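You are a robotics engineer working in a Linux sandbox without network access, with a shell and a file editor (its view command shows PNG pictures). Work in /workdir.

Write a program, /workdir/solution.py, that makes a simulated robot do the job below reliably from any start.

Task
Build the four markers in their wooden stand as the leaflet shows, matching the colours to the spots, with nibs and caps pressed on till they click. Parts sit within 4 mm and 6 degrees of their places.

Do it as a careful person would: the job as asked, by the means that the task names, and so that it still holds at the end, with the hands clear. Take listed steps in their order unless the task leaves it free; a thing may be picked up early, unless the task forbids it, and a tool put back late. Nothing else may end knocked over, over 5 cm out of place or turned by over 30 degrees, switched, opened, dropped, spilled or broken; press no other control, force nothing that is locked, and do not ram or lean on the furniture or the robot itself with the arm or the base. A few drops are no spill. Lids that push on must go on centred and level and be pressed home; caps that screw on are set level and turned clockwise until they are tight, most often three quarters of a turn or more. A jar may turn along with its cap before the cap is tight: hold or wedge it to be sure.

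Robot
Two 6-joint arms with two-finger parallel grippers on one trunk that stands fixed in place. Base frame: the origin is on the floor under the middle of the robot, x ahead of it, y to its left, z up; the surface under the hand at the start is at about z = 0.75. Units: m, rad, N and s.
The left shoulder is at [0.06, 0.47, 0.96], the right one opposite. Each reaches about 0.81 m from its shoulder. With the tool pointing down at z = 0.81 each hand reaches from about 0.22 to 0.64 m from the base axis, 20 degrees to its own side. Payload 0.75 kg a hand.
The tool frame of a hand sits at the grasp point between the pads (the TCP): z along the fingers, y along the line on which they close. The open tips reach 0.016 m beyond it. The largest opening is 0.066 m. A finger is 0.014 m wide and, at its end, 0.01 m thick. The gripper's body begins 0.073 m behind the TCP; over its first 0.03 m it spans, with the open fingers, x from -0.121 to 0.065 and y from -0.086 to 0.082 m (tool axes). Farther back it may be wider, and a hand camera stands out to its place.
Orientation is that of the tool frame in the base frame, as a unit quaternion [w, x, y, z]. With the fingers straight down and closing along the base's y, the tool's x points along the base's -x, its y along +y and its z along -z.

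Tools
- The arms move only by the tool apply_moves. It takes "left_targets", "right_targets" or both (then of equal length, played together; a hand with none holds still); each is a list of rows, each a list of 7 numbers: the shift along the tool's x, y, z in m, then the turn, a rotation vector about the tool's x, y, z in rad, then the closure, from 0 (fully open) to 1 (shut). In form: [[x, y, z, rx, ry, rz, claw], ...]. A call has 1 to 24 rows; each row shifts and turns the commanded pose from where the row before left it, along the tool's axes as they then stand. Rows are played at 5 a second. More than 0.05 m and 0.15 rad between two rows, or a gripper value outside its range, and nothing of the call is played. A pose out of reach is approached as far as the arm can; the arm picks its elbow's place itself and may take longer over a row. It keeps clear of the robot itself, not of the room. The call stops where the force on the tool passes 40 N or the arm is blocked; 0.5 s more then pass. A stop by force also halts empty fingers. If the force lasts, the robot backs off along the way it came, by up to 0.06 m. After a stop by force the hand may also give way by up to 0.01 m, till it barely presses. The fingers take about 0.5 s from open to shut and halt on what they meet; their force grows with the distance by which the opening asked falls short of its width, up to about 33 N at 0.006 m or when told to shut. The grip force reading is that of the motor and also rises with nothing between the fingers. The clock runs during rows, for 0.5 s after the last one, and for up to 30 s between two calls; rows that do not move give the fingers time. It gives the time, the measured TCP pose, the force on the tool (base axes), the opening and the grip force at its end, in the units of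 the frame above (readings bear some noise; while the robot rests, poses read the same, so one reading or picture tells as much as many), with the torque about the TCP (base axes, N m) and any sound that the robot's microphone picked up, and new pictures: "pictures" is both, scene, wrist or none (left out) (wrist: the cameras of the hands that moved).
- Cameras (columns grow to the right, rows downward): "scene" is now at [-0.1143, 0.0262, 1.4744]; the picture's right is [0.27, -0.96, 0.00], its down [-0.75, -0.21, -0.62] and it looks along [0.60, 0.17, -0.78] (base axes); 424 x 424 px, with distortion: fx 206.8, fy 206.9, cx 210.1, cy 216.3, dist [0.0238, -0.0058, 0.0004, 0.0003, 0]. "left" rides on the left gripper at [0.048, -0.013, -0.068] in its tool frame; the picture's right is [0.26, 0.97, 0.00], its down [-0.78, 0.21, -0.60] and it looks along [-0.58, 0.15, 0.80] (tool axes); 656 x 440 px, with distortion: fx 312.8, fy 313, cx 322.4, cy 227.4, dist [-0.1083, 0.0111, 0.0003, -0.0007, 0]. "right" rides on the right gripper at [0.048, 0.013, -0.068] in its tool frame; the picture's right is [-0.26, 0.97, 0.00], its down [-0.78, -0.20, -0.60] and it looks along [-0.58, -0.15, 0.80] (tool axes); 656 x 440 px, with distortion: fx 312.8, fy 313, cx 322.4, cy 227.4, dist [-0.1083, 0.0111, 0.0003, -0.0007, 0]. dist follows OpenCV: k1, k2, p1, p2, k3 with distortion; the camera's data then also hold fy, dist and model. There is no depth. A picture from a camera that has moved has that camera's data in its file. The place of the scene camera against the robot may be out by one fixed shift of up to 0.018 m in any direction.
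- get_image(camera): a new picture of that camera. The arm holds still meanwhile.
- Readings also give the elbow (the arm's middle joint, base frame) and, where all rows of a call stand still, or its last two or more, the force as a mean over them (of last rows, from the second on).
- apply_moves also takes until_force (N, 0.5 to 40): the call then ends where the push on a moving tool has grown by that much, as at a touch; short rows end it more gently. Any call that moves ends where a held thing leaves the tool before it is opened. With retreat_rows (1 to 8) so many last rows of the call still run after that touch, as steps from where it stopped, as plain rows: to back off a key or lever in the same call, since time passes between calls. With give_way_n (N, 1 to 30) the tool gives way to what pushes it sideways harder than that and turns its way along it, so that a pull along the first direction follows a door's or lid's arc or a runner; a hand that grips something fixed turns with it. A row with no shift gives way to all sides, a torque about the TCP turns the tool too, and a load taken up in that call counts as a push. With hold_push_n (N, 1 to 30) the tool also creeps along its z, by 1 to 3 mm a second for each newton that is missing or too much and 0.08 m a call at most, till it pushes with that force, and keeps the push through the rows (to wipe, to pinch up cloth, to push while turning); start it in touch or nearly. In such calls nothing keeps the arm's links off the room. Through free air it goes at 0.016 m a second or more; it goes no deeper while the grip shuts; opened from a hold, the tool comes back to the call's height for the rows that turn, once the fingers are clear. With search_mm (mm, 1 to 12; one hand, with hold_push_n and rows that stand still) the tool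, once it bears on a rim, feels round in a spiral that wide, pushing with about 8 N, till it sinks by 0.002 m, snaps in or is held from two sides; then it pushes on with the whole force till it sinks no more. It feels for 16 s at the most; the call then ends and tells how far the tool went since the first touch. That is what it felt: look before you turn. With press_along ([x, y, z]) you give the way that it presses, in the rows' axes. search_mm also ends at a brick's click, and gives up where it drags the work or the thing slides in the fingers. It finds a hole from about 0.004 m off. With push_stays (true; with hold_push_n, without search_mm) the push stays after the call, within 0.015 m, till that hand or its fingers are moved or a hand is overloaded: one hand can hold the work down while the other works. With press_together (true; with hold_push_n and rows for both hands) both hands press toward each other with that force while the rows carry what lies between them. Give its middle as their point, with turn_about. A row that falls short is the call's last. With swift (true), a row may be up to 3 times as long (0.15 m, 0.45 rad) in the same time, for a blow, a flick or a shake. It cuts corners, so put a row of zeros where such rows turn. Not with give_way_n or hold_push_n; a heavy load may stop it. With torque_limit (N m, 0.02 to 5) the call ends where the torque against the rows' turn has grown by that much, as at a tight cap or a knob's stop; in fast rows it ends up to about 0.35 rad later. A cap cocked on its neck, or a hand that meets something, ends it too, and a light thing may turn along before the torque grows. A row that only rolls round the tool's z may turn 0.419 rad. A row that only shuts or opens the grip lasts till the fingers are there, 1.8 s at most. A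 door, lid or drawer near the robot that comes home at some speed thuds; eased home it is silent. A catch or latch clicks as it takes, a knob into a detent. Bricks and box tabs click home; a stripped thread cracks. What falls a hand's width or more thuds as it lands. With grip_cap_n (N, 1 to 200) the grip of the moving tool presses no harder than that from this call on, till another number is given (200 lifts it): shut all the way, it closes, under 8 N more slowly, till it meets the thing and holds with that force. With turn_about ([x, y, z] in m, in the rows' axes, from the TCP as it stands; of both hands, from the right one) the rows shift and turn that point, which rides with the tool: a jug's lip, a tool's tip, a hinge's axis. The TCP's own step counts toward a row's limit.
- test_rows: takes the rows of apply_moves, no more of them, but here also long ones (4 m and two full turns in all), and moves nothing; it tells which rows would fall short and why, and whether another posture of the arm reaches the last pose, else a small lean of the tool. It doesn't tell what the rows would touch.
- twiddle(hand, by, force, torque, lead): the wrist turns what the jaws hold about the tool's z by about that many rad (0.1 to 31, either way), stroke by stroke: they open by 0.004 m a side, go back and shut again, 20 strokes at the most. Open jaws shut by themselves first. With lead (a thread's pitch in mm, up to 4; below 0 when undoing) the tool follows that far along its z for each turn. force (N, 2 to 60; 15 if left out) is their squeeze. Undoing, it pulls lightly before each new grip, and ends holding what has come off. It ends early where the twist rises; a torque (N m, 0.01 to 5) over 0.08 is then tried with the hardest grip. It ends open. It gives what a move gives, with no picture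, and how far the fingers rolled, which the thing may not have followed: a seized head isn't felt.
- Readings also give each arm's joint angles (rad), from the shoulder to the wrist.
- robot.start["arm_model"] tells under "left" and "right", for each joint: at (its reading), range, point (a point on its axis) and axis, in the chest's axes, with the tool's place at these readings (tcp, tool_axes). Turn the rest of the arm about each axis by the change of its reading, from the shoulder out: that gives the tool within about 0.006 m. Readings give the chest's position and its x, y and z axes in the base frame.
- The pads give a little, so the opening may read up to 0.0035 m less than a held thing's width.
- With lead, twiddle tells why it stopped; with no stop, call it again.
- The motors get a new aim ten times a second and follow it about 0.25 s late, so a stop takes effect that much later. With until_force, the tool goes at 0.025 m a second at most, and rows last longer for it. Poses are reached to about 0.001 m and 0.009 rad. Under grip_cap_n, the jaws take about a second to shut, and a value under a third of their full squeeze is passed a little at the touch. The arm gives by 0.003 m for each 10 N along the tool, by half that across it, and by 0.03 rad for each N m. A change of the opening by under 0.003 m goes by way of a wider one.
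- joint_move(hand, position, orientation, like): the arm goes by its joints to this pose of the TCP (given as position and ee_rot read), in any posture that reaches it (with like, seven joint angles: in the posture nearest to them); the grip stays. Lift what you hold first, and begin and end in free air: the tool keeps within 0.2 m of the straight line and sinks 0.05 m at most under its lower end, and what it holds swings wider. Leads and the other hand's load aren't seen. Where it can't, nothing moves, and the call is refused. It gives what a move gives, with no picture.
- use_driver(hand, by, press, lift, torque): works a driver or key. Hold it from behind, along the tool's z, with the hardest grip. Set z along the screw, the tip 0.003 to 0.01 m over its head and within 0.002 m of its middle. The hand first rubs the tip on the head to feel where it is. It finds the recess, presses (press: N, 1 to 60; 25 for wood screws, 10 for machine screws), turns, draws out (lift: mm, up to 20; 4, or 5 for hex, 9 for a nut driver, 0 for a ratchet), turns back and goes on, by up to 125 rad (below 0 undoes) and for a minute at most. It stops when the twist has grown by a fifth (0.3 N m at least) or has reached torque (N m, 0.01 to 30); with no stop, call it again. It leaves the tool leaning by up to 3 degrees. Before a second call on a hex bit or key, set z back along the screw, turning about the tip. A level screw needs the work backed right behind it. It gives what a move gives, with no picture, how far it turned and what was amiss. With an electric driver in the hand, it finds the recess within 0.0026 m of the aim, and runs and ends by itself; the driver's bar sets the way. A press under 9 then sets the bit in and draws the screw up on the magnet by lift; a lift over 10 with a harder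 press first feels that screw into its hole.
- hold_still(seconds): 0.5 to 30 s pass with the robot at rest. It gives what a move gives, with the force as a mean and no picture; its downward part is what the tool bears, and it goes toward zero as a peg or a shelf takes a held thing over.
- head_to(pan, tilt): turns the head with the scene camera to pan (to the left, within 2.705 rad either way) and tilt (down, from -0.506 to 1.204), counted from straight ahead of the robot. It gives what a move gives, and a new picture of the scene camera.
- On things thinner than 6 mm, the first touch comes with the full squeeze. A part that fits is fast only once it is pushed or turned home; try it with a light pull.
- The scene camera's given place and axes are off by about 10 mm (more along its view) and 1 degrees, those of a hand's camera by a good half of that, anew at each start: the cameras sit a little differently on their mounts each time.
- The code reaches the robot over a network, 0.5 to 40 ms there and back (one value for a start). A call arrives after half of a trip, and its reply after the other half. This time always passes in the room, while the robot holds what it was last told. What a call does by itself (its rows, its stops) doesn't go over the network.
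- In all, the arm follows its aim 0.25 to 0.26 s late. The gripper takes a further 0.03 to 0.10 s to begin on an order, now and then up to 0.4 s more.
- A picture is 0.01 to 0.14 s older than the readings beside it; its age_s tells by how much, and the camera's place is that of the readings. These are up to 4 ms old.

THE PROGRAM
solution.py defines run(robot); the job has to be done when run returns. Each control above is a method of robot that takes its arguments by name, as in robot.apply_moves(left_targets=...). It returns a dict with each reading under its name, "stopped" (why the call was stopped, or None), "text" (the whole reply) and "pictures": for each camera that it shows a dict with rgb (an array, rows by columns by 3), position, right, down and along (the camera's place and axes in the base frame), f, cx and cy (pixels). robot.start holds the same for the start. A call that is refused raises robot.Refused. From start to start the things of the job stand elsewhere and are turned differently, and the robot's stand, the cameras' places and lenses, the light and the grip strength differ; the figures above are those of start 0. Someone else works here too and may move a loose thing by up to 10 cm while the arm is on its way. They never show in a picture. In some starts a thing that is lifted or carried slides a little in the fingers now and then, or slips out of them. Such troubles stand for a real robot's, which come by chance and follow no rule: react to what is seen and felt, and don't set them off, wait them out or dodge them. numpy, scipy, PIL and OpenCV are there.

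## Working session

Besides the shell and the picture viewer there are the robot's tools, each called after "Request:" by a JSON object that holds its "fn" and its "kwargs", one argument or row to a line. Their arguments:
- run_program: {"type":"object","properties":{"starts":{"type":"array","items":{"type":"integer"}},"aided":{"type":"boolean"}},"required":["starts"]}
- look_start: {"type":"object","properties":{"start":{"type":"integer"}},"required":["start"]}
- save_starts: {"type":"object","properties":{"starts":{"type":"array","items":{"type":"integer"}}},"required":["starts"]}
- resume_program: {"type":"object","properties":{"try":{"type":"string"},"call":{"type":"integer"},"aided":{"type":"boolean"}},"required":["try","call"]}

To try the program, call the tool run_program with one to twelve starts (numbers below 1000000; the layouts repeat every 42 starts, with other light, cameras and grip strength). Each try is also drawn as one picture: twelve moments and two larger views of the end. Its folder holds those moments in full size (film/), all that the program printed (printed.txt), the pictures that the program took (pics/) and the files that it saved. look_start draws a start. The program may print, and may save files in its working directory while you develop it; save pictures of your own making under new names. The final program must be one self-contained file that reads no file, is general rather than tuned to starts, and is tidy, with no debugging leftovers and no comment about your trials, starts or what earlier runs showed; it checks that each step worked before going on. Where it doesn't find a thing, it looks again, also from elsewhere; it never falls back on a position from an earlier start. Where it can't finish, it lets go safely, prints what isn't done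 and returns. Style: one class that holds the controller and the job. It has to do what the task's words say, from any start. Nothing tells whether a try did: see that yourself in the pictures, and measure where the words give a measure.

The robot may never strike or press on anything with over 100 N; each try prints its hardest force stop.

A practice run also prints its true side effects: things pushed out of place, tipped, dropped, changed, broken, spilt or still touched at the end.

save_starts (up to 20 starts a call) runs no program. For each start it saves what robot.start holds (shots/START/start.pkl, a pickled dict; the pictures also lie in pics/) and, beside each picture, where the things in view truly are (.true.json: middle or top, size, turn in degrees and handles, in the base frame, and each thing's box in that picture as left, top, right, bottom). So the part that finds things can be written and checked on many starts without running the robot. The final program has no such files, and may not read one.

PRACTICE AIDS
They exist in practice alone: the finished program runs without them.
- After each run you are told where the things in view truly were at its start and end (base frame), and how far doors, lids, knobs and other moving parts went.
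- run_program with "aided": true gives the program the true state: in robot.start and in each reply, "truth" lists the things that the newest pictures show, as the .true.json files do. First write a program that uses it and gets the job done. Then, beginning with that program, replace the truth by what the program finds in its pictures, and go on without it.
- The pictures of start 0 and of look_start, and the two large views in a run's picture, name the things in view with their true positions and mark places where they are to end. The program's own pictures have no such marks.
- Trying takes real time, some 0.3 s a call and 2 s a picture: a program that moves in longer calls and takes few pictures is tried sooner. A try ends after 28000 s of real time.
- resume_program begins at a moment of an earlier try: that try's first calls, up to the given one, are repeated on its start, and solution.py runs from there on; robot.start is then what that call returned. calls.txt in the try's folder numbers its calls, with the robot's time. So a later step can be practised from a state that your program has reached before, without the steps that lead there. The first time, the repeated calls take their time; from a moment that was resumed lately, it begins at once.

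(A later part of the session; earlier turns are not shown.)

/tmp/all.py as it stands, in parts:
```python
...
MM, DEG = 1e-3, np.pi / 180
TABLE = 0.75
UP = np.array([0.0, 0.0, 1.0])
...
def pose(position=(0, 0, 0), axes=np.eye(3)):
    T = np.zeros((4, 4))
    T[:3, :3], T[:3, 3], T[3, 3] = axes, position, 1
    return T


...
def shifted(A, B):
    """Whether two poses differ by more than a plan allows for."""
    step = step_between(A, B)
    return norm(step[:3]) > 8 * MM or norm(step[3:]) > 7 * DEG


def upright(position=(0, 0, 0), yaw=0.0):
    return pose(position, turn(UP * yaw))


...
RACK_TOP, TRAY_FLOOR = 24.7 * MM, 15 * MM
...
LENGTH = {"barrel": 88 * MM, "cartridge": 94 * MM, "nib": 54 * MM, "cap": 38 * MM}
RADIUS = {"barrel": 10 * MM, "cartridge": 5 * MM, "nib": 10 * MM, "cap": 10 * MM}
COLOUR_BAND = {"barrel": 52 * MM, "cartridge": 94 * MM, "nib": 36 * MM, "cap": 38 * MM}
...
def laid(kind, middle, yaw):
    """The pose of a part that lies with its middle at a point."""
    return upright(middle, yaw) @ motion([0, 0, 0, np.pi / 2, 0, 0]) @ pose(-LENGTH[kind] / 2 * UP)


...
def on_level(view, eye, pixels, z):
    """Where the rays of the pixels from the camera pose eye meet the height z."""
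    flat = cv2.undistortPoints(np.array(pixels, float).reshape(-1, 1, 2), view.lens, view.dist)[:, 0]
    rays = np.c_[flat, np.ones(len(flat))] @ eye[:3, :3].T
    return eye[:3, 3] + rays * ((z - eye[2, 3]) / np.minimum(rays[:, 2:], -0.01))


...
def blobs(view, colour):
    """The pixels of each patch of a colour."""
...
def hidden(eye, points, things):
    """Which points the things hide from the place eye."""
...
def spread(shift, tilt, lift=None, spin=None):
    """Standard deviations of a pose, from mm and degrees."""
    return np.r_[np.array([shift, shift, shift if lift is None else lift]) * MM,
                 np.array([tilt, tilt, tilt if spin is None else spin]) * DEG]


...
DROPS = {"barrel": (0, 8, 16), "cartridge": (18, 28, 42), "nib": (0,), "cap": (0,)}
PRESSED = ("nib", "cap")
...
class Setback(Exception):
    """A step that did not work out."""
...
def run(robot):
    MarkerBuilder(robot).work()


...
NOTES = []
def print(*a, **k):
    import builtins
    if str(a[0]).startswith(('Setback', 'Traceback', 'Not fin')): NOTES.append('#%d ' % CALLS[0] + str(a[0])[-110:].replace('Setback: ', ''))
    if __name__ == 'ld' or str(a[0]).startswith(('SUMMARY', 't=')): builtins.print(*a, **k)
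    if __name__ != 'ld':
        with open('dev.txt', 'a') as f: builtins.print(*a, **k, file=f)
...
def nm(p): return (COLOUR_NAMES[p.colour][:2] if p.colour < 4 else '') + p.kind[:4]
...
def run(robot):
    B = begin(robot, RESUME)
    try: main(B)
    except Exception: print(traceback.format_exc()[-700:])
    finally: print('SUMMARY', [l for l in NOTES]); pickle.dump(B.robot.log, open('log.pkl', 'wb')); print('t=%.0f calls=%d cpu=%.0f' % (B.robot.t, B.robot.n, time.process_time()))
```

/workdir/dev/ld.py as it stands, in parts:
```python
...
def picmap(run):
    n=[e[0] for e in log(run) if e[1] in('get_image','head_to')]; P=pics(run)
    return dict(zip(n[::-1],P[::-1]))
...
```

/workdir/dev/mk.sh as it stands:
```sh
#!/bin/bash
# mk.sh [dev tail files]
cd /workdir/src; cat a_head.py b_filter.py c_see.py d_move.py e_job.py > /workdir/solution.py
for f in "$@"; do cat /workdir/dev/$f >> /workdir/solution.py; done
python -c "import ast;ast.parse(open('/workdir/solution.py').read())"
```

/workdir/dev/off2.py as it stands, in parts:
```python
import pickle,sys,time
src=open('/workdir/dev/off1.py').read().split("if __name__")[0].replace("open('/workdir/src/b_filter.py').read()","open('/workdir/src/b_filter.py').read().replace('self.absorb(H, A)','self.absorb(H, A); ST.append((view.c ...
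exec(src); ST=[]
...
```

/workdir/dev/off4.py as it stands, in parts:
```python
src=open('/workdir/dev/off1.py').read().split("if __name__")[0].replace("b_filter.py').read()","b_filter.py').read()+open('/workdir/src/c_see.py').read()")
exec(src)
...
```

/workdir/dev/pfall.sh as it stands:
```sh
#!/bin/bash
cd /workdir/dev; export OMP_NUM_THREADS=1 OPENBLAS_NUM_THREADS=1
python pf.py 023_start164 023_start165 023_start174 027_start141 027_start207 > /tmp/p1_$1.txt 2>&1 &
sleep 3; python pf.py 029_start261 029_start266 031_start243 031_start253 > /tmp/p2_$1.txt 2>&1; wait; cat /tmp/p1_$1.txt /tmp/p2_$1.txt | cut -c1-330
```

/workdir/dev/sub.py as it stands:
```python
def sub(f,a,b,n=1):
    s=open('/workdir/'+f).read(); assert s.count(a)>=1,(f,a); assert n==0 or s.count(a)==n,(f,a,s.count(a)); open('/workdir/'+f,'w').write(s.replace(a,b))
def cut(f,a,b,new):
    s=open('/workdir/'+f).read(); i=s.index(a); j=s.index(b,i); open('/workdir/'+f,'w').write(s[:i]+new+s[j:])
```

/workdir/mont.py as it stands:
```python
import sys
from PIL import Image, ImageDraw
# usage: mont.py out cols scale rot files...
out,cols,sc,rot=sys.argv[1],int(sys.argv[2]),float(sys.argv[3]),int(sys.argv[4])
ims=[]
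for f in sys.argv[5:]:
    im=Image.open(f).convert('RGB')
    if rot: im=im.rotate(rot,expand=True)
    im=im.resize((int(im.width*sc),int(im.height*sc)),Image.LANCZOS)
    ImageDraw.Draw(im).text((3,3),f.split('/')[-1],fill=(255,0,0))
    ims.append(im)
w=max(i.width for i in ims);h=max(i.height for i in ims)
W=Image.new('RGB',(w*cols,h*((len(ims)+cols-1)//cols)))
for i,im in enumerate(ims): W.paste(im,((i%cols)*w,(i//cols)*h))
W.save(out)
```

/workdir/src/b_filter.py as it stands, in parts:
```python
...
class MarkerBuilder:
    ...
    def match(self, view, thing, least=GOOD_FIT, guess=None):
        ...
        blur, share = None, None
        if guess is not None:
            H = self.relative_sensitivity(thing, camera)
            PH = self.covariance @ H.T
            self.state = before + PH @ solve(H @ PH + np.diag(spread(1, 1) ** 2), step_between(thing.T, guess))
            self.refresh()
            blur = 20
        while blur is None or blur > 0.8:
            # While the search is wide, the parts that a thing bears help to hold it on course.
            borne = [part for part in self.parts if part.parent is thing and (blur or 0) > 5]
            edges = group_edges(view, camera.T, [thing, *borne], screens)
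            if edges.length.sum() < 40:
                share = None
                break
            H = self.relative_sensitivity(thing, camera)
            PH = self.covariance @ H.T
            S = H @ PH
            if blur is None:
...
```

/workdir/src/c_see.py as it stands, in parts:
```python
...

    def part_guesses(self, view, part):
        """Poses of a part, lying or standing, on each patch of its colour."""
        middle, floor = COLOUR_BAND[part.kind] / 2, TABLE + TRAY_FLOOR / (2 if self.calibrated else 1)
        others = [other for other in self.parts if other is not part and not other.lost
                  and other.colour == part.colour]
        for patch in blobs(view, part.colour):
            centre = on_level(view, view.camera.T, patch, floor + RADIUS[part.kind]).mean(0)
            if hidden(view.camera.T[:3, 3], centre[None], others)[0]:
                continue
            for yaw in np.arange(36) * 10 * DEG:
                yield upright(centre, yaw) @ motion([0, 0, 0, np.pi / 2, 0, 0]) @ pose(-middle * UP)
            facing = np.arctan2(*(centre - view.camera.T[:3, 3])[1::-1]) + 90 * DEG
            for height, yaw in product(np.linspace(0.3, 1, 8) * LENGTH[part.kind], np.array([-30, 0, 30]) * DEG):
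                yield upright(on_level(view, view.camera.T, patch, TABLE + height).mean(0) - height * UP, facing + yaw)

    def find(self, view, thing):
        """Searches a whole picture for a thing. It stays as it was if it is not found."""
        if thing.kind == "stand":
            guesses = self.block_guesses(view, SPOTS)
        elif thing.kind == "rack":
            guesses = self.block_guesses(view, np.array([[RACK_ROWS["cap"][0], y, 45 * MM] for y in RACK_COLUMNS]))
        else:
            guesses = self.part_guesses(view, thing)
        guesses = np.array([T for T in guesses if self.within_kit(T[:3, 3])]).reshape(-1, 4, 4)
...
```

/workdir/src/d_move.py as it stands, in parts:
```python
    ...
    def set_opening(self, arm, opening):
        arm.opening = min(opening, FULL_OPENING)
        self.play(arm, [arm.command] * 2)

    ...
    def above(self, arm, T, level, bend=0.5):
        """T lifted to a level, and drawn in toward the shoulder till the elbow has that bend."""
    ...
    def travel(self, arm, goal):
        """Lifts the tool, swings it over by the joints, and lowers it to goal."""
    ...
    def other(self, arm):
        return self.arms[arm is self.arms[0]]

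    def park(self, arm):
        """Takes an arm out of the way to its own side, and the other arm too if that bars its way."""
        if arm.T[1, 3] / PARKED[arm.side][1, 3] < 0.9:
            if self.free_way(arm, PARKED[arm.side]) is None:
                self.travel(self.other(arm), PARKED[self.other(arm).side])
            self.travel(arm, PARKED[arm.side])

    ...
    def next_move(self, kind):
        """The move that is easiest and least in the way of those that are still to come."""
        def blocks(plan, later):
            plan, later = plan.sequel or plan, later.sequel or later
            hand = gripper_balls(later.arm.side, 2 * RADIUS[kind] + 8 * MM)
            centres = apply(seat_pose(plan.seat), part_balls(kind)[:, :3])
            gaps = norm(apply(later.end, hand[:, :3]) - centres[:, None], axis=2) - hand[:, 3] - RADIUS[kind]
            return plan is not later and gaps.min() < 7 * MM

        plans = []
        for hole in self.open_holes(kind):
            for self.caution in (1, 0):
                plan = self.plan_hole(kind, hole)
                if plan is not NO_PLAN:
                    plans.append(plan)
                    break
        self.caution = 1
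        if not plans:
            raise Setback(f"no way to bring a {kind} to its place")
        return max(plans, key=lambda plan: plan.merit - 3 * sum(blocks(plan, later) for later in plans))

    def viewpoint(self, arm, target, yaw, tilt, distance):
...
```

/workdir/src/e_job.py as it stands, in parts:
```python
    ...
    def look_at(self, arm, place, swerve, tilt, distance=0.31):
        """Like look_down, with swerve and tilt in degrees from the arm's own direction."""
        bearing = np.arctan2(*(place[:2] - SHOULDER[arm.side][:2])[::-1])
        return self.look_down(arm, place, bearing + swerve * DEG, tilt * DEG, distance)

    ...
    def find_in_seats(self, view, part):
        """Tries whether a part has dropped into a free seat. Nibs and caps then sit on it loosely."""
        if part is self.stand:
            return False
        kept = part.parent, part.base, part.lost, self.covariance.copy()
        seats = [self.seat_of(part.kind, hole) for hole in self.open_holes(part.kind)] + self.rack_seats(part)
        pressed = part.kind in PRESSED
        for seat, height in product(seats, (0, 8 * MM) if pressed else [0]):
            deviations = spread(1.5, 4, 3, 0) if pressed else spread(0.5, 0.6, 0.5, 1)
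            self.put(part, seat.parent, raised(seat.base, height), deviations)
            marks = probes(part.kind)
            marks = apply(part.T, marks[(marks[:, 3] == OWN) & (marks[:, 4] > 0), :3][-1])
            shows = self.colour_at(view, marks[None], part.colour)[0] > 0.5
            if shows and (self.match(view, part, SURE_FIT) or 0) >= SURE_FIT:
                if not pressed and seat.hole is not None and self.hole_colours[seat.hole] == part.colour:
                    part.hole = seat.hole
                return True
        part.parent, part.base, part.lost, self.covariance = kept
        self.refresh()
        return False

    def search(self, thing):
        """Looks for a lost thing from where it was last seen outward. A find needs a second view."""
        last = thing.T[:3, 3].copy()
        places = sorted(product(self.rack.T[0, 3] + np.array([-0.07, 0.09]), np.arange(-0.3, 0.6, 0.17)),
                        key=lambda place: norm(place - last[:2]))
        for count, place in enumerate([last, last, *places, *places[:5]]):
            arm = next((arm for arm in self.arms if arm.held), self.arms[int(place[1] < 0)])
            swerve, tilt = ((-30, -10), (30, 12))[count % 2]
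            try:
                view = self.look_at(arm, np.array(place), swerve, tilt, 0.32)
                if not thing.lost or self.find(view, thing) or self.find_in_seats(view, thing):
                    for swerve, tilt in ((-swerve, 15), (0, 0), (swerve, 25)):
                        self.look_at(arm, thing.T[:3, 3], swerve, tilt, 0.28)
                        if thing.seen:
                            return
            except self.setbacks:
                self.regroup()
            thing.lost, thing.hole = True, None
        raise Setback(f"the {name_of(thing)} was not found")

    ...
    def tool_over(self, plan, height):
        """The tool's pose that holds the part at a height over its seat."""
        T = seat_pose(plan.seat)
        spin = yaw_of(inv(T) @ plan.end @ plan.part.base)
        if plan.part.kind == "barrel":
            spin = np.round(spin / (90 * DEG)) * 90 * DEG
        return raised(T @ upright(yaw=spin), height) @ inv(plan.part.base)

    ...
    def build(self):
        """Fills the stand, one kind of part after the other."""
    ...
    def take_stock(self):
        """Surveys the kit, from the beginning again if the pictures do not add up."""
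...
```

```bash
cd /workdir/dev; python - <<'E'
from sub import *
sub('src/b_filter.py','''            # While the search is wide, the parts that a thing bears help to hold it on course.
            borne = [part for part in self.parts if part.parent is thing and (blur or 0) > 5]''','''            # Up to the last round, the parts that a thing bears help to hold it on course.
            borne = [part for part in self.parts if part.parent is thing and (blur or 0) > 1.6]''')
E
time ./pfall.sh new
```

```text
023164 looks 149 share 0.735 low 30 rel 1.10 max 2.0 #63:pucart #176:orbarr #270:grcart #461:pubarr #566:grbarr
023165 looks 205 share 0.760 low 15 rel 0.92 max 2.0 #139:orcart #579:orbarr #587:orbarr
023174 looks 156 share 0.728 low 26 rel 0.86 max 1.9 #174:orbarr,pubarr #198:grcart #310:grbarr #516:blbarr #593:orbarr
027141 looks 185 share 0.757 low 22 rel 1.08 max 3.2 #275:nib #278:nib #280:nib #283:nib #296:nib #299:nib #301:nib #357:pubarr #652:orbarr #678:nib #688:nib #691:nib
027207 looks 194 share 0.746 low 21 rel 1.33 max 2.6 #154:blcart #727:grcap #778:blbarr,nib #979:blbarr
029261 looks 129 share 0.747 low 16 rel 0.73 max 1.2 #181:blcart #613:orbarr
029266 looks 166 share 0.742 low 24 rel 0.92 max 2.4 #191:pubarr #340:pubarr #434:blbarr #522:orbarr
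031243 looks 155 share 0.761 low 20 rel 1.24 max 4.1 #145:pubarr #295:pubarr #669:pubarr #695:rack
031253 looks 133 share 0.749 low 18 rel 0.87 max 1.8 #64:grcart #457:nib #615:grcap #617:grcap #621:grcap
real	6m11.077s
user	10m4.590s
sys	0m17.956s
```

```bash
cd /workdir/dev; grep -n "Setback\|SEARCH\|FOUND" ../runs/027_start207/dev.txt | head; grep -B3 -A3 "#727 " ../runs/027_start207/dev.txt | cut -c1-160; grep -B4 -A3 "#695 " ../runs/031_start243/dev.txt | cut -c1-160;  grep -B1 "LOWER" ../runs/031_start243/dev.txt | grep look | cut -c1-160
```

```text
13:Setback: a part of the kit was not found
26:Setback: a part of the kit was not found
MOVE #714 nib right tilt 35 h 26 drop 0 hole None merit 0.43 t=1019
 #721 look r jump[-0.0 -0.1 -0.6] RY SY n3 miss [] nib e[2.0 -1.5 -0.0] z20 t0 sh0.79 stan e[3.1 -1.3 -0.4] z0 t0
 #723 look r jump[-0.0 -0.3 -0.7] RY S? n2 miss [] nib e[2.0 -1.5 -0.0] z20 t0 sh0.77 stan e[3.1 -1.5 -0.4] z0 t0
 #727 look r jump[0.1 -0.4 -0.2] RY SY n1 miss ['grcap'] nib e[0.7 -0.8 -0.1] z47 t0 sh0.65 stan e[3.1 -1.5 -0.4] z0 t0
 #739 look r jump[-0.3 -0.1 -0.7] R? SY n7 miss [] nib e[2.6 -2.2 0.4] z176 t1 sh0.64 stan e[3.1 -1.5 -0.4] z0 t0
 #740 look l jump[0.3 0.5 -0.0] RY SY n8 miss [] nib e[2.8 -2.1 0.3] z176 t1 sh0.8 stan e[3.1 -1.5 -0.4] z0 t0
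 #742 look r jump[-0.2 -0.0 -0.3] R? SY n3 miss [] nib e[1.3 -1.0 0.2] z13 t0 sh0.67 stan e[3.1 -1.5 -0.4] z0 t0
 #680 look l jump[0.2 -0.0 0.0] RY SY n12 miss [] blcap e[0.6 2.2 -0.1] z114 t0 sh0.82 stan e[-0.8 2.9 -0.1] z0 t0
MOVE #680 orcap right tilt 45 h 28 drop 0 hole 0 merit 1.65 t=955
 #689 look r jump[0.4 0.2 0.0] R? S? n2 miss [] orcap e[3.1 2.6 -0.1] z20 t0 sh0.87 stan e[-0.8 2.9 -0.1] z0 t0
 #691 look r jump[-0.1 -0.2 -0.1] RY S? n2 miss [] orcap e[3.1 2.6 -0.1] z20 t0 sh0.81 stan e[-0.8 2.9 -0.1] z0 t0
 #695 look r jump[-0.3 0.5 -0.3] RN S? n2 miss [] orcap e[2.8 1.7 -1.3] z45 t1 sh0.72 stan e[-0.8 2.9 -0.1] z0 t0
 #703 look r jump[1.1 -0.6 -0.0] R? S? n2 miss [] orcap e[-1.1 2.8 0.0] z172 t2 sh0.77 stan e[-0.8 2.9 -0.1] z0 t0
 #704 look l jump[0.2 0.4 -0.5] R? SY n11 miss [] orcap e[-1.3 2.8 0.8] z172 t2 sh0.83 stan e[-0.9 2.9 -0.1] z0 t0
 #706 look r jump[-0.1 0.1 0.4] R? S? n2 miss [] orcap e[-1.7 3.0 -0.3] z153 t2 sh0.75 stan e[-0.9 3.0 -0.1] z0 t0
 #72 look r jump[-0.7 -0.4 -0.2] R? SY n3 miss [] pubarr e[-0.1 1.5 0.8] z41 t0 sh0.77 stan e[-0.0 1.1 0.1] z0 t0
 #112 look r jump[0.2 0.5 0.9] RY SY n3 miss [] grbarr e[1.0 4.7 -0.3] z5 t0 sh0.67 stan e[-0.8 1.9 0.0] z0 t0
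 #151 look r jump[-0.1 -0.0 -0.2] RY SY n6 miss [] grbarr e[0.6 1.6 0.2] z41 t0 sh0.82 stan e[0.2 2.5 -0.2] z0 t0
 #185 look r jump[0.0 0.0 0.0] RY SY n7 miss [] orbarr e[0.5 7.5 -2.5] z-27 t90 sh0.82 stan e[0.3 3.0 -0.2] z0 t0
 #223 look r jump[-0.1 0.0 -0.0] R? SY n4 miss [] orbarr e[-1.3 3.1 -0.2] z41 t0 sh0.81 stan e[-0.1 3.2 -0.3] z0 t0
 #261 look r jump[-0.2 -0.1 0.4] RY SY n4 miss [] blbarr e[0.7 4.6 -0.0] z-26 t91 sh0.55 stan e[0.3 3.2 -0.3] z0 t0
 #298 look l jump[0.0 -0.2 -0.0] RY SY n6 miss [] blbarr e[1.8 2.3 -0.3] z40 t1 sh0.76 stan e[-0.1 2.7 -0.2] z0 t0
 #333 look l jump[-0.1 0.1 -0.2] RY SY n15 miss [] blcart e[0.4 1.8 -0.1] z100 t0 sh0.86 stan e[-0.7 2.8 -0.2] z0 t0
 #369 look l jump[0.2 0.0 -0.0] RY SY n14 miss [] grcart e[-0.1 3.2 0.3] z99 t0 sh0.87 stan e[-0.7 3.1 -0.1] z0 t0
 #406 look l jump[0.1 -0.5 0.5] RY SY n12 miss [] pucart e[-0.6 2.9 0.2] z100 t0 sh0.89 stan e[-0.5 3.1 -0.1] z0 t0
 #446 look r jump[-0.4 -0.1 -0.5] R? SY n6 miss [] orcart e[-1.5 2.7 0.2] z102 t0 sh0.88 stan e[-0.5 3.0 -0.1] z0 t0
 #487 look l jump[-0.0 0.0 -0.4] RY SY n12 miss [] nib e[-0.3 2.3 -0.4] z100 t0 sh0.74 stan e[-1.0 3.1 -0.1] z0 t0
 #529 look l jump[0.2 0.0 0.2] RY SY n11 miss [] nib e[0.2 2.8 0.4] z100 t0 sh0.72 stan e[-0.9 2.8 -0.0] z0 t0
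 #566 look l jump[-0.1 0.0 -0.1] R? SY n5 miss [] nib e[-1.7 2.2 0.8] z99 t0 sh0.75 stan e[-1.0 2.8 -0.0] z0 t0
 #602 look l jump[-0.0 -0.1 -0.1] RY SY n11 miss [] nib e[-0.5 2.3 0.5] z99 t0 sh0.75 stan e[-1.0 2.9 -0.1] z0 t0
 #640 look l jump[0.3 0.2 -0.1] RY SY n10 miss [] grcap e[-1.1 2.1 -0.0] z146 t1 sh0.88 stan e[-1.0 3.0 -0.1] z0 t0
 #672 look l jump[-0.0 -0.0 -0.2] RY SY n12 miss [] blcap e[-0.9 3.2 0.9] z146 t1 sh0.88 stan e[-0.8 2.9 -0.1] z0 t0
 #709 look l jump[-0.0 -0.0 0.2] R? SY n10 miss [] orcap e[-1.6 3.1 0.4] z146 t2 sh0.85 stan e[-0.9 3.0 -0.1] z0 t0
 #748 look l jump[-0.1 0.3 -0.9] R? SY n12 miss [] pucap e[-1.9 2.7 0.1] z145 t1 sh0.88 stan e[-1.1 3.4 -0.1] z0 t0
```

```bash
cd /workdir/dev; sed -n 1,45p ../runs/027_start207/dev.txt | cut -c1-130; N=13 python rs.py 027_start207; python - <<'E'
import sys; sys.path.insert(0,'/workdir/dev')
from ld import *
PM=picmap('027_start207'); print(sorted(PM)[:14]); 
import subprocess
subprocess.run(['python','/workdir/mont.py','/tmp/m.jpg','2','0.9','0']+[PM[n] for n in sorted(PM)[4:10]])
E
```

```text
 #8 look r jump[0.0 2.7 -1.1] RY S? n12 miss []  
 #11 look r jump[0.2 -1.7 -0.8] RY S? n12 miss []  
 #15 look r jump[-1.9 3.2 1.2] RY SY n12 miss []  stan e[-41.1 -13.9 0.0] z0 t0
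 #20 look l jump[0.0 0.0 0.0] R? S? n0 miss []  stan e[-41.1 -13.9 0.0] z0 t0
 #23 look l jump[0.0 0.0 0.0] R? S? n0 miss []  stan e[-41.1 -13.9 0.0] z0 t0
 #26 look l jump[0.0 0.0 0.0] R? S? n0 miss []  stan e[-41.1 -13.9 0.0] z0 t0
 #29 look l jump[0.0 0.0 0.0] R? S? n0 miss []  stan e[-41.1 -13.9 0.0] z0 t0
 #32 look l jump[0.0 0.0 0.0] R? S? n0 miss []  stan e[-41.1 -13.9 0.0] z0 t0
 #35 look l jump[0.0 0.0 0.0] R? S? n0 miss []  stan e[-41.1 -13.9 0.0] z0 t0
 #38 look l jump[0.0 0.0 0.0] R? S? n0 miss []  stan e[-41.1 -13.9 0.0] z0 t0
 #41 look l jump[0.0 0.0 0.0] R? S? n0 miss []  stan e[-41.1 -13.9 0.0] z0 t0
 #44 look l jump[0.0 0.0 0.0] R? S? n0 miss []  stan e[-41.1 -13.9 0.0] z0 t0
Setback: a part of the kit was not found
 #52 look r jump[-0.2 2.8 -0.8] RY S? n12 miss []  
 #55 look r jump[0.3 -1.1 -0.2] RY S? n12 miss []  
 #59 look r jump[-0.8 0.5 0.5] RY SY n12 miss []  stan e[-0.4 0.8 -0.0] z0 t0
 #64 look l jump[0.0 0.0 0.0] R? S? n0 miss []  stan e[-0.4 0.8 -0.0] z0 t0
 #67 look l jump[0.0 0.0 0.0] R? S? n0 miss []  stan e[-0.4 0.8 -0.0] z0 t0
 #70 look l jump[0.0 0.0 0.0] R? S? n0 miss []  stan e[-0.4 0.8 -0.0] z0 t0
 #73 look l jump[0.0 0.0 0.0] R? S? n0 miss []  stan e[-0.4 0.8 -0.0] z0 t0
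 #76 look l jump[0.0 0.0 0.0] R? S? n0 miss []  stan e[-0.4 0.8 -0.0] z0 t0
 #79 look l jump[0.0 0.0 0.0] R? S? n0 miss []  stan e[-0.4 0.8 -0.0] z0 t0
 #82 look l jump[0.0 0.0 0.0] R? S? n0 miss []  stan e[-0.4 0.8 -0.0] z0 t0
 #85 look l jump[0.0 0.0 0.0] R? S? n0 miss []  stan e[-0.4 0.8 -0.0] z0 t0
 #88 look l jump[0.0 0.0 0.0] R? S? n0 miss []  stan e[-0.4 0.8 -0.0] z0 t0
Setback: a part of the kit was not found
 #96 look r jump[-0.3 2.7 -1.0] RY S? n12 miss []  
 #99 look r jump[-1.0 -0.7 -0.5] RY S? n12 miss []  
 #103 look r jump[-1.3 1.3 0.6] RY SY n12 miss []  stan e[-3.1 3.0 -0.0] z0 t0
 #108 look l jump[4.6 -1.8 -3.3] R? SY n5 miss ['orcart', 'grcart']  stan e[0.8 1.2 -0.1] z0 t0
 #112 look l jump[-0.1 -1.2 1.8] RY SY n4 miss []  stan e[4.9 -2.2 -0.1] z0 t0
 #116 look l jump[0.7 -0.1 -1.1] RY SY n4 miss []  stan e[5.5 -2.6 -0.1] z0 t0
 #119 look l jump[-0.2 0.1 -0.3] R? SY n0 miss []  stan e[5.5 -2.5 -0.1] z0 t0
 #122 look l jump[-0.1 -0.0 -1.1] RY SY n12 miss []  stan e[5.4 -2.6 -0.1] z0 t0
 #128 look r jump[0.1 0.4 0.1] RY SY n3 miss []  stan e[5.9 -1.9 -0.1] z0 t0
MOVE #128 grbarr left tilt 70 h 63 drop 16 hole 2 merit 0.71 t=144
 #135 look l jump[0.3 0.0 1.1] R? SY n4 miss [] grbarr e[6.5 -1.7 0.2] z-19 t90 sh0.82 stan e[5.7 -1.9 -0.1] z0 t0
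 #137 look l jump[0.3 -0.3 0.2] R? SY n3 miss [] grbarr e[6.4 -1.6 -0.1] z-19 t90 sh0.71 stan e[5.6 -1.9 -0.1] z0 t0
 #141 look l jump[-0.0 0.0 -0.0] R? SY n4 miss [] grbarr e[6.4 -1.0 -0.4] z29 t90 sh0.69 stan e[5.7 -2.0 -0.1] z0 t0
 #151 look l jump[1.3 -0.1 0.4] RY S? n9 miss [] grbarr e[6.3 -1.7 0.9] z56 t2 sh0.71 stan e[5.7 -1.9 -0.1] z0 t0
 #152 look r jump[0.6 0.4 0.5] RY SY n4 miss [] grbarr e[5.0 -1.3 -0.1] z56 t2 sh0.81 stan e[5.5 -1.6 -0.2] z0 t0
 #154 look l jump[0.4 0.4 -0.3] RY S? n10 miss ['blcart'] grbarr e[5.4 -2.1 1.6] z48 t1 sh0.71 stan e[5.5 -1.5 -0.2] z0 t0
 #155 look r jump[0.0 0.2 -0.5] RY SY n4 miss [] grbarr e[5.4 -1.6 0.8] z48 t1 sh0.8 stan e[5.6 -1.3 -0.1] z0 t0
 #157 look r jump[-0.2 -0.3 -0.6] RY SY n4 miss [] grbarr e[5.3 -1.5 0.8] z39 t0 sh0.81 stan e[5.6 -1.3 -0.1] z0 t0
  LOWER #157 est miss [-0.6 -0.3]
027_start207 r:R-sopgbH r:R-sopgbH r:R-sopgbH l:S-opgb l:S-opgb l:S-pb l:S-pb l:S-pb l:S-pb l:S-pb l:S- l:S- r:R- cpu 9
     stan e[6.4 -2.4 -0.0] orbarr e[6.9 -1.7 0.2] pubarr e[7.7 -1.7 0.3] grbarr e[7.4 -2.4 0.3] blbarr e[7.7 -1.9 0.4] orcap e[-0.3 3.3 0.1] sd [5.3 8.1]
[8, 11, 15, 20, 23, 26, 29, 32, 35, 38, 41, 44, 52, 55]
```

View /tmp/m.jpg

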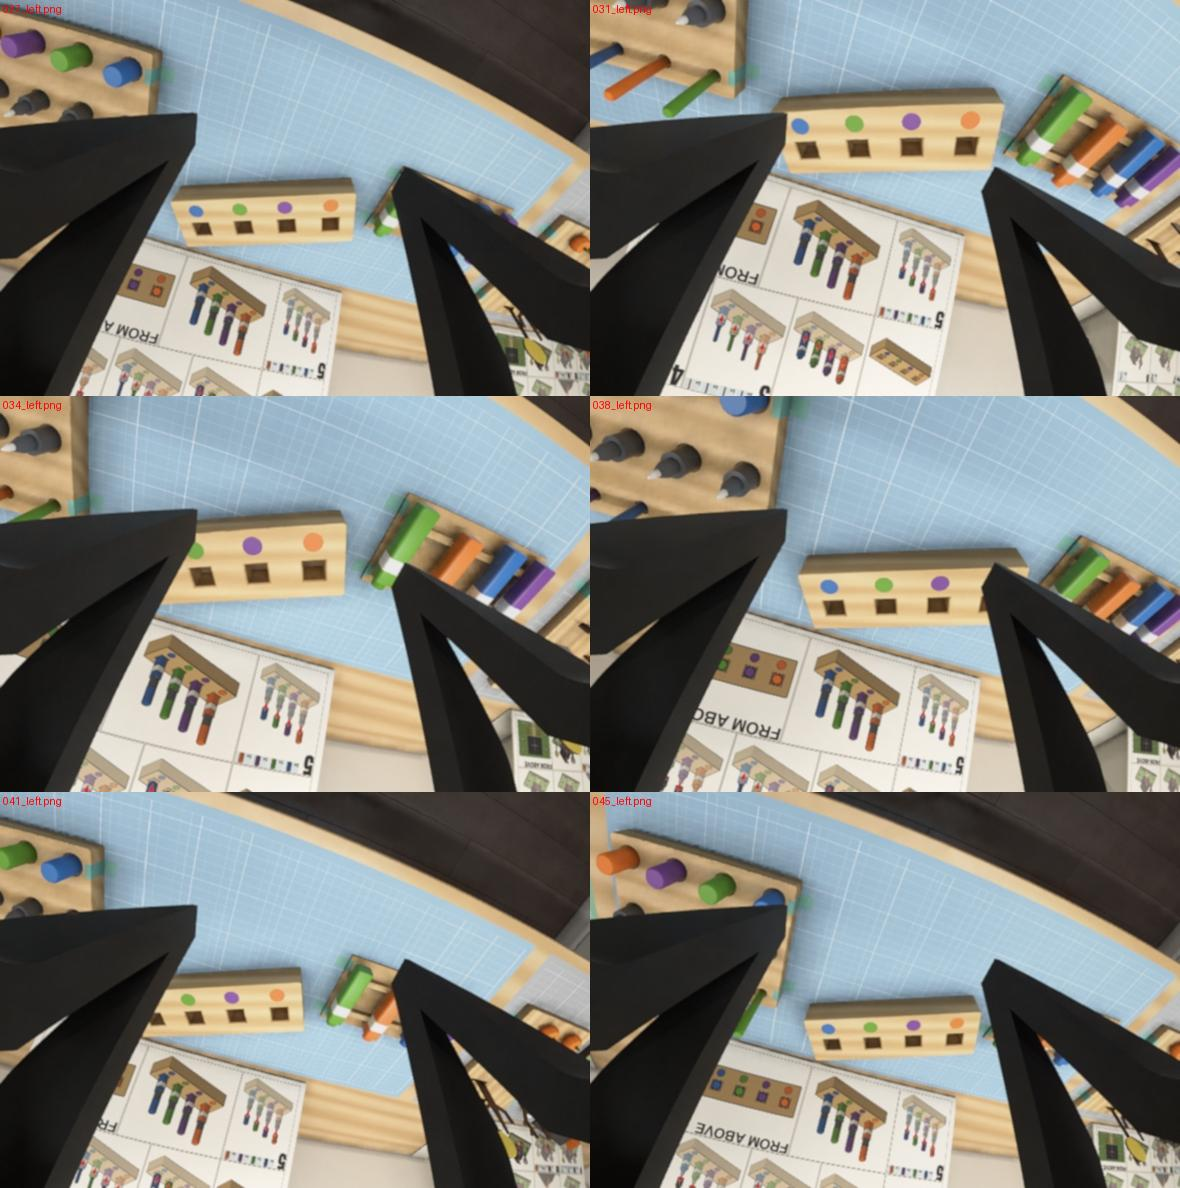

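```bash
cd /workdir/dev; python - <<'E'
from sub import *
cut('src/c_see.py','    def part_guesses(self, view, part):','    def find(self, view, thing):','''    def resting_point(self, view, patch, height):
        """The middle of a patch, if it lies at a height over the table or over a block on it."""
        for block in (self.stand, self.rack, self.tray):
            if block and not block.lost:
                point = on_level(view, view.camera.T, patch, TABLE + 2 * block.shape.middle[2] + height).mean(0)
                if hidden(point + UP, point[None] - UP, [block])[0]:
                    return point
        return on_level(view, view.camera.T, patch, TABLE + height + (0 if self.tray else TRAY_FLOOR)).mean(0)

    def part_guesses(self, view, part):
        """Poses of a part, lying or standing, on each patch of its colour."""
        others = [other for other in self.parts if other is not part and not other.lost
                  and other.colour == part.colour]
        for patch in blobs(view, part.colour):
            centre = self.resting_point(view, patch, RADIUS[part.kind])
            if hidden(view.camera.T[:3, 3], centre[None], others)[0]:
                continue
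            for yaw in np.arange(36) * 10 * DEG:
                yield laid(part.kind, centre, yaw) @ pose((LENGTH[part.kind] - COLOUR_BAND[part.kind]) / 2 * UP)
            facing = np.arctan2(*(centre - view.camera.T[:3, 3])[1::-1]) + 90 * DEG
            for height in np.linspace(0.3, 1, 8) * LENGTH[part.kind] if self.calibrated else ():
                foot = self.resting_point(view, patch, height) - height * UP
                yield from (upright(foot, facing + yaw * DEG) for yaw in (-30, 0, 30))

''')
sub('src/e_job.py','''        pressed = part.kind in PRESSED
        for seat, height in product(seats, (0, 8 * MM) if pressed else [0]):
            deviations = spread(1.5, 4, 3, 0) if pressed else spread(0.5, 0.6, 0.5, 1)
''','''        pressed = part.kind in PRESSED
        for seat, height in product(seats, (0, 8 * MM) if pressed else [0]):
            deviations = spread(1.5, 4, 3, 0) if pressed and seat.hole is not None else spread(0.5, 0.6, 0.5, 1)
''')
sub('src/e_job.py','''self.find(view, thing) or self.find_in_seats(view, thing):
                    for swerve, tilt in ((-swerve, 15), (0, 0), (swerve, 25)):
                        self.look_at(arm, thing.T[:3, 3], swerve, tilt, 0.28)
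                        if thing.seen:
                            return''','''self.find_in_seats(view, thing) or self.find(view, thing):
                    for swerve, tilt in ((-swerve, 15), (0, 0), (swerve, 25)):
                        found = thing.T
                        self.look_at(arm, found[:3, 3], swerve, tilt, 0.28)
                        if thing.seen and not shifted(found, thing.T):
                            return''')
sub('src/e_job.py','A find needs a second view.','A further view has to bear a find out.')
sub('src/d_move.py','''        if not plans:
            raise Setback(f"no way''','''        if not plans:
            for part in self.parts:
                part.lost |= part.kind == kind and part.parent is None
            raise Setback(f"no way''')
E
cat > x6.py <<'E'
RESUME=RES
class Drop(Dev):
    def line_up(self, plan):
        how = DROPS_TO_DO.get(plan.part.kind)
        if how and plan.seat.hole is not None:
            share = how.pop(0); arm = plan.arm
            if share:
                T = self.tool_over(plan, 0); self.park(self.other(arm))
                self.travel(arm, self.above(arm, pose(arm.T[:3, 3] + share * (T[:3, 3] - arm.T[:3, 3]) * [1, 1, 0], arm.T[:3, :3]), 0.93))
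            print('DROP #%d' % self.robot.n, nm(plan.part)); NOTES.append('#%d DROP %s' % (self.robot.n, nm(plan.part)))
            held, arm.held = arm.held, None
            self.set_opening(arm, 0.04); arm.held = held; self.set_opening(arm, 0)
        return super().line_up(plan)
    def move(self, plan):
        if self.moves_left == 0: raise KeyboardInterrupt
        self.moves_left -= 1
        return super().move(plan)
def main(B):
    B.__class__ = Drop; B.moves_left = MOVES
    try:
        if not RESUME: B.take_stock()
        B.build()
    except KeyboardInterrupt: pass
E
grep MOVE ../runs/029_start261/dev.txt | cut -c1-80;  grep MOVE ../runs/031_start243/dev.txt | cut -c1-80
```

```text
MOVE #42 pubarr left tilt 60 h 75 drop 0 hole 1 merit 1.22 t=48
MOVE #78 grbarr left tilt 60 h 52 drop 0 hole 2 merit 1.26 t=99
MOVE #117 orbarr left tilt 60 h 52 drop 8 hole 0 merit 1.08 t=151
MOVE #156 blbarr left tilt 60 h 52 drop 0 hole 3 merit 1.25 t=208
MOVE #195 grcart left tilt 25 h 87 drop 18 hole 2 merit 1.84 t=262
MOVE #233 orcart left tilt 25 h 87 drop 18 hole 0 merit 1.78 t=313
MOVE #267 blcart left tilt 35 h 87 drop 18 hole 3 merit 1.62 t=358
MOVE #302 pucart right tilt 35 h 87 drop 18 hole 1 merit 1.59 t=402
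MOVE #340 nib right tilt 55 h 26 drop 0 hole 2 merit 0.72 t=453
MOVE #378 nib right tilt 45 h 26 drop 0 hole 1 merit 0.76 t=505
MOVE #414 nib right tilt 45 h 26 drop 0 hole 0 merit 0.73 t=554
MOVE #452 nib left tilt 45 h 26 drop 0 hole 3 merit 0.49 t=608
MOVE #486 blcap left tilt 25 h 28 drop 0 hole 3 merit 1.98 t=648
MOVE #521 pucap left tilt 25 h 28 drop 0 hole 1 merit 1.96 t=692
MOVE #558 grcap left tilt 25 h 28 drop 0 hole 2 merit 1.95 t=737
MOVE #590 orcap right tilt 25 h 28 drop 0 hole 0 merit 1.90 t=777
MOVE #44 pubarr left tilt 60 h 75 drop 0 hole 1 merit 1.11 t=51
MOVE #80 grbarr left tilt 90 h 71 drop 0 hole None merit 0.92 t=114
MOVE #118 grbarr left tilt 20 h 72 drop 0 hole 2 merit 1.91 t=178
MOVE #159 orbarr left tilt 90 h 48 drop 0 hole None merit 0.61 t=238
MOVE #191 orbarr left tilt 60 h 64 drop 0 hole 0 merit 1.00 t=284
MOVE #233 blbarr left tilt 90 h 48 drop 0 hole None merit 0.36 t=344
MOVE #267 blbarr right tilt 70 h 74 drop 16 hole 3 merit 0.78 t=394
MOVE #305 blcart right tilt 25 h 87 drop 18 hole 3 merit 1.84 t=442
MOVE #344 grcart right tilt 25 h 87 drop 18 hole 2 merit 1.84 t=494
MOVE #380 pucart right tilt 25 h 87 drop 18 hole 1 merit 1.75 t=541
MOVE #417 orcart left tilt 35 h 87 drop 18 hole 0 merit 1.64 t=589
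MOVE #457 nib right tilt 45 h 26 drop 0 hole 1 merit 0.76 t=641
MOVE #495 nib right tilt 55 h 26 drop 0 hole 3 merit 0.72 t=693
MOVE #536 nib right tilt 45 h 26 drop 0 hole 0 merit 0.68 t=760
MOVE #575 nib right tilt 45 h 26 drop 0 hole 2 merit 0.72 t=816
MOVE #610 grcap right tilt 25 h 28 drop 0 hole 2 merit 1.97 t=861
MOVE #648 blcap right tilt 25 h 28 drop 0 hole 3 merit 1.97 t=912
MOVE #680 orcap right tilt 45 h 28 drop 0 hole 0 merit 1.65 t=955
MOVE #718 pucap right tilt 25 h 28 drop 0 hole 1 merit 1.88 t=1006
```

```bash
cd /workdir/dev; cat > mkdrop.sh <<'E'
#!/bin/bash
# mkdrop.sh RES DROPS MOVES
cd /workdir/dev; (echo "RES=$1"; echo "DROPS_TO_DO=$2"; echo "MOVES=$3"; cat x6.py) > x7.py; ./mk.sh tail.py x7.py; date
E
chmod +x mkdrop.sh; ./mkdrop.sh None "dict(barrel=[0,.5],cartridge=[0,.5],nib=[0,.5],cap=[0,.5])" 99
```

```text
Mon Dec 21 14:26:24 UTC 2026
```

Request:
{"fn": "run_program", "kwargs": {
  "starts": [300],
  "aided": true
}}

```text
start 300: the program ran to its end; ended at 398 s after 289 calls; force stops 1, the hardest at 49 N; side effects: none; picture: runs/032_start300/film.png
truly, at the start (base frame, m): marker stand middle [0.561, 0.089, 0.768], turned 165.0 degrees; orange marker barrel middle [0.51, 0.328, 0.775], turned -83.0 degrees; orange ink cartridge middle [0.57, -0.105, 0.802], turned -90.0 degrees; purple marker barrel middle [0.512, 0.425, 0.775], turned -90.0 degrees; purple ink cartridge middle [0.57, -0.205, 0.802], turned -90.0 degrees; green marker barrel middle [0.512, 0.275, 0.775], turned -90.0 degrees; green ink cartridge middle [0.57, -0.055, 0.802], turned -90.0 degrees; blue marker barrel middle [0.512, 0.375, 0.775], turned -90.0 degrees; blue ink cartridge middle [0.57, -0.155, 0.802], turned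 -90.0 degrees; marker nib middle [0.51, -0.055, 0.797], turned -90.0 degrees; orange round cap middle [0.45, -0.205, 0.789], turned -90.0 degrees; marker nib middle [0.51, -0.105, 0.797], turned -90.0 degrees; purple round cap middle [0.45, -0.155, 0.789], turned -90.0 degrees; marker nib middle [0.51, -0.155, 0.797], turned -90.0 degrees; green round cap middle [0.45, -0.105, 0.789], turned -90.0 degrees; marker nib middle [0.51, -0.205, 0.797], turned -90.0 degrees
truly, at the end (base frame, m): marker stand middle [0.561, 0.089, 0.768], turned 164.0 degrees; orange marker barrel middle [0.512, 0.351, 0.775], turned -98.0 degrees; orange ink cartridge middle [0.57, -0.105, 0.802], turned -90.0 degrees; purple marker barrel middle [0.585, 0.074, 0.802], turned -17.0 degrees; purple ink cartridge middle [0.57, -0.205, 0.802], turned -90.0 degrees; green marker barrel middle [0.533, 0.088, 0.802], turned -107.0 degrees; green ink cartridge middle [0.57, -0.055, 0.802], turned -90.0 degrees; blue marker barrel middle [0.512, 0.376, 0.775], turned -91.0 degrees; blue ink cartridge middle [0.57, -0.155, 0.802], turned -90.0 degrees; marker nib middle [0.51, -0.055, 0.797], turned -90.0 degrees; orange round cap middle [0.45, -0.205, 0.789], turned -90.0 degrees; marker nib middle [0.51, -0.105, 0.797], turned -90.0 degrees; purple round cap middle [0.45, -0.155, 0.789], turned -90.0 degrees; marker nib middle [0.51, -0.155, 0.797], turned -90.0 degrees; green round cap middle [0.45, -0.105, 0.789], turned -90.0 degrees; marker nib middle [0.51, -0.205, 0.797], turned -90.0 degrees
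SUMMARY ['#58 DROP pubarr', '#60 the purple barrel slipped out', '#86 DROP pubarr', '#88 the purple barrel slipped out', '#107 ol passed its limit at 49 N (the readings are from after the stop); the commanded pose is now the measured one', '#182 no way to bring a barrel to its place', '#218 no way to bring a barrel to its place', '#260 no way to bring a barrel to its place', '#289 no way to bring a barrel to its place', '#289 \n    raise Setback("there were too many setbacks") from None\n<run_path>.there were too many setbacks\n']
t=398 calls=289 cpu=94
```

```bash
cd /workdir/runs/032_start300; grep -v steer dev.txt | sed -n '10,90p' | cut -c1-150
```

```text
 #39 look l jump[-3.1 -2.6 -0.2] RY SY n12 miss []  stan e[0.0 -1.2 -0.0] z0 t0
 #45 look r jump[-0.4 -0.3 -0.6] RY SY n5 miss []  stan e[-0.3 -1.2 -0.0] z0 t0
MOVE #45 pubarr left tilt 60 h 64 drop 0 hole 1 merit 0.97 t=53
 #52 look l jump[-0.6 -0.5 0.2] R? S? n3 miss [] pubarr e[0.3 -0.4 -0.2] z-19 t90 sh0.82 stan e[-0.7 -0.8 -0.0] z0 t0
 #54 look l jump[-0.4 -0.4 -0.4] R? S? n3 miss [] pubarr e[0.3 -0.3 -0.1] z-19 t90 sh0.76 stan e[-0.7 -0.7 -0.0] z0 t0
 #58 look l jump[0.2 0.1 0.0] R? S? n4 miss [] pubarr e[0.4 0.0 -1.0] z28 t89 sh0.81 stan e[-0.7 -0.7 -0.0] z0 t0
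DROP #58 pubarr
Setback: the purple barrel slipped out
REGROUP #60
SEARCH #64 pubarr
 #67 look l jump[-0.5 0.7 0.1] R? S? n3 miss [] pubarr e[-0.7 -82.0 62.5] z-32 t90 shNone stan e[-0.8 -0.6 -0.0] z0 t0
 #71 look l jump[-0.5 0.4 -1.2] R? S? n4 miss [] pubarr e[4.4 2.1 -6.0] z-32 t90 sh0.53 stan e[-0.8 -0.5 -0.0] z0 t0
 #74 look l jump[0.5 0.1 0.7] R? S? n4 miss [] pubarr e[2.9 0.8 -3.6] z-32 t90 sh0.66 stan e[-0.7 -0.7 -0.0] z0 t0
FOUND #74 pubarr e[2.9 0.8 -3.6] z-32 t90 None None
MOVE #74 pubarr left tilt 60 h 75 drop 0 hole 1 merit 0.93 t=91
 #78 look l jump[0.3 0.6 -0.9] R? S? n1 miss [] pubarr e[2.3 0.2 -1.9] z-32 t90 sh0.74 stan e[-0.4 -0.7 -0.0] z0 t0
 #80 look l jump[0.1 -0.7 -0.4] R? S? n1 miss [] pubarr e[2.4 0.3 -1.5] z-32 t90 sh0.72 stan e[-0.3 -0.6 -0.0] z0 t0
 #84 look l jump[-0.0 0.1 -0.5] R? S? n1 miss [] pubarr e[1.5 0.3 -1.3] z14 t90 sh0.71 stan e[-0.3 -0.6 -0.0] z0 t0
DROP #86 pubarr
   #87 None ['heard: thud']
Setback: the purple barrel slipped out
REGROUP #88
SEARCH #92 pubarr
 #96 look l jump[-0.1 0.3 -0.5] R? SY n2 miss ['orbarr'] pubarr e[28.7 1.7 141.3] z-23 t75 shNone stan e[-0.4 -0.6 -0.0] z0 t0
 #100 look l jump[-0.0 0.1 -0.2] R? SY n4 miss [] pubarr e[-0.0 -0.2 1.0] z-23 t75 sh0.75 stan e[-0.5 -0.5 -0.0] z0 t0
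FOUND #100 pubarr e[-0.0 -0.2 1.0] z-23 t75 None None
MOVE #100 pubarr left tilt 90 h 48 drop 0 hole None merit 0.80 t=126
 #104 look l jump[0.2 -1.3 -0.4] R? S? n4 miss [] pubarr e[0.1 -0.3 1.1] z-23 t75 sh0.83 stan e[-0.4 -0.6 -0.1] z0 t0
 #106 look l jump[-0.4 0.2 -0.2] R? S? n3 miss ['grbarr'] pubarr e[0.2 -0.3 0.7] z-23 t75 sh0.77 stan e[-0.5 -0.6 -0.1] z0 t0
   #107 stopped in row 5 (left hand): the force on the tool passed its limit at 49 N (the readings are from after the stop); the commanded pose is now
Setback: stopped in row 5 (left hand): the force on the tool passed its limit at 49 N (the readings are from after the stop); the commanded pose is no
REGROUP #107
   #108 None ['stops so far: 1, the hardest at 49 N']
   #109 None ['stops so far: 1, the hardest at 49 N']
   #110 None ['stops so far: 1, the hardest at 49 N']
MOVE #110 grbarr left tilt 70 h 63 drop 16 hole 2 merit 0.82 t=151
   #111 None ['stops so far: 1, the hardest at 49 N']
   #112 None ['stops so far: 1, the hardest at 49 N']
   #113 None ['stops so far: 1, the hardest at 49 N']
   #114 None ['stops so far: 1, the hardest at 49 N']
   #115 None ['stops so far: 1, the hardest at 49 N']
 #116 look l jump[-0.1 -0.7 0.8] R? S? n4 miss [] grbarr e[-0.0 -0.7 0.3] z-19 t90 sh0.83 stan e[-0.6 -0.4 -0.1] z0 t0
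   #117 None ['stops so far: 1, the hardest at 49 N']
 #118 look l jump[0.0 -0.5 0.1] R? S? n4 miss [] grbarr e[-0.1 -0.6 0.3] z-19 t90 sh0.79 stan e[-0.6 -0.3 -0.0] z0 t0
   #119 None ['stops so far: 1, the hardest at 49 N']
   #120 None ['stops so far: 1, the hardest at 49 N']
   #121 None ['stops so far: 1, the hardest at 49 N']
 #122 look l jump[0.2 0.7 0.2] R? S? n4 miss [] grbarr e[0.4 -0.0 0.1] z29 t90 sh0.77 stan e[-0.6 -0.4 -0.0] z0 t0
   #123 None ['stops so far: 1, the hardest at 49 N']
   #124 None ['stops so far: 1, the hardest at 49 N']
   #125 None ['stops so far: 1, the hardest at 49 N']
   #126 None ['stops so far: 1, the hardest at 49 N']
   #127 None ['stops so far: 1, the hardest at 49 N']
   #128 None ['stops so far: 1, the hardest at 49 N']
   #129 None ['stops so far: 1, the hardest at 49 N']
   #130 None ['stops so far: 1, the hardest at 49 N']
   #131 None ['stops so far: 1, the hardest at 49 N']
 #132 look l jump[0.8 -0.6 1.0] R? SY n3 miss [] grbarr e[1.4 0.4 0.8] z56 t3 sh0.69 stan e[-0.4 -0.0 -0.0] z0 t0
 #133 look r jump[0.8 -0.3 0.2] R? SY n4 miss [] grbarr e[-0.5 0.7 0.7] z55 t3 sh0.86 stan e[-0.5 -0.2 -0.1] z0 t0
   #134 None ['stops so far: 1, the hardest at 49 N']
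 #135 look l jump[0.0 -0.3 -0.0] R? SY n3 miss [] grbarr e[-0.2 0.2 1.1] z45 t1 sh0.7 stan e[-0.4 -0.2 -0.1] z0 t0
 #136 look r jump[-0.2 0.1 0.4] R? SY n3 miss [] grbarr e[-0.6 0.2 0.5] z45 t1 sh0.83 stan e[-0.5 -0.3 -0.1] z0 t0
   #137 None ['stops so far: 1, the hardest at 49 N']
 #138 look r jump[-0.3 -0.2 -0.6] R? SY n2 miss [] grbarr e[-0.7 0.2 0.0] z40 t1 sh0.82 stan e[-0.5 -0.3 -0.1] z0 t0
  LOWER #138 est miss [-0.2 -0.0]
   #139 None ['stops so far: 1, the hardest at 49 N']
   #140 None ['stops so far: 1, the hardest at 49 N']
   #141 None ['stops so far: 1, the hardest at 49 N']
   #142 None ['stops so far: 1, the hardest at 49 N']
   #143 None ['stops so far: 1, the hardest at 49 N']
   #144 None ['stops so far: 1, the hardest at 49 N']
 #145 look r jump[-0.1 -0.1 0.1] R? SY n5 miss [] grbarr e[-0.5 -0.9 0.0] z8 t0 sh0.81 stan e[-0.6 -0.7 -0.1] z0 t0
MOVE #145 pubarr left tilt 60 h 75 drop 0 hole 1 merit 1.49 t=207
   #146 None ['stops so far: 1, the hardest at 49 N']
   #147 None ['stops so far: 1, the hardest at 49 N']
   #148 None ['stops so far: 1, the hardest at 49 N']
   #149 None ['stops so far: 1, the hardest at 49 N']
   #150 None ['stops so far: 1, the hardest at 49 N']
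   #151 None ['stops so far: 1, the hardest at 49 N']
   #152 None ['stops so far: 1, the hardest at 49 N']
   #153 None ['stops so far: 1, the hardest at 49 N']
```

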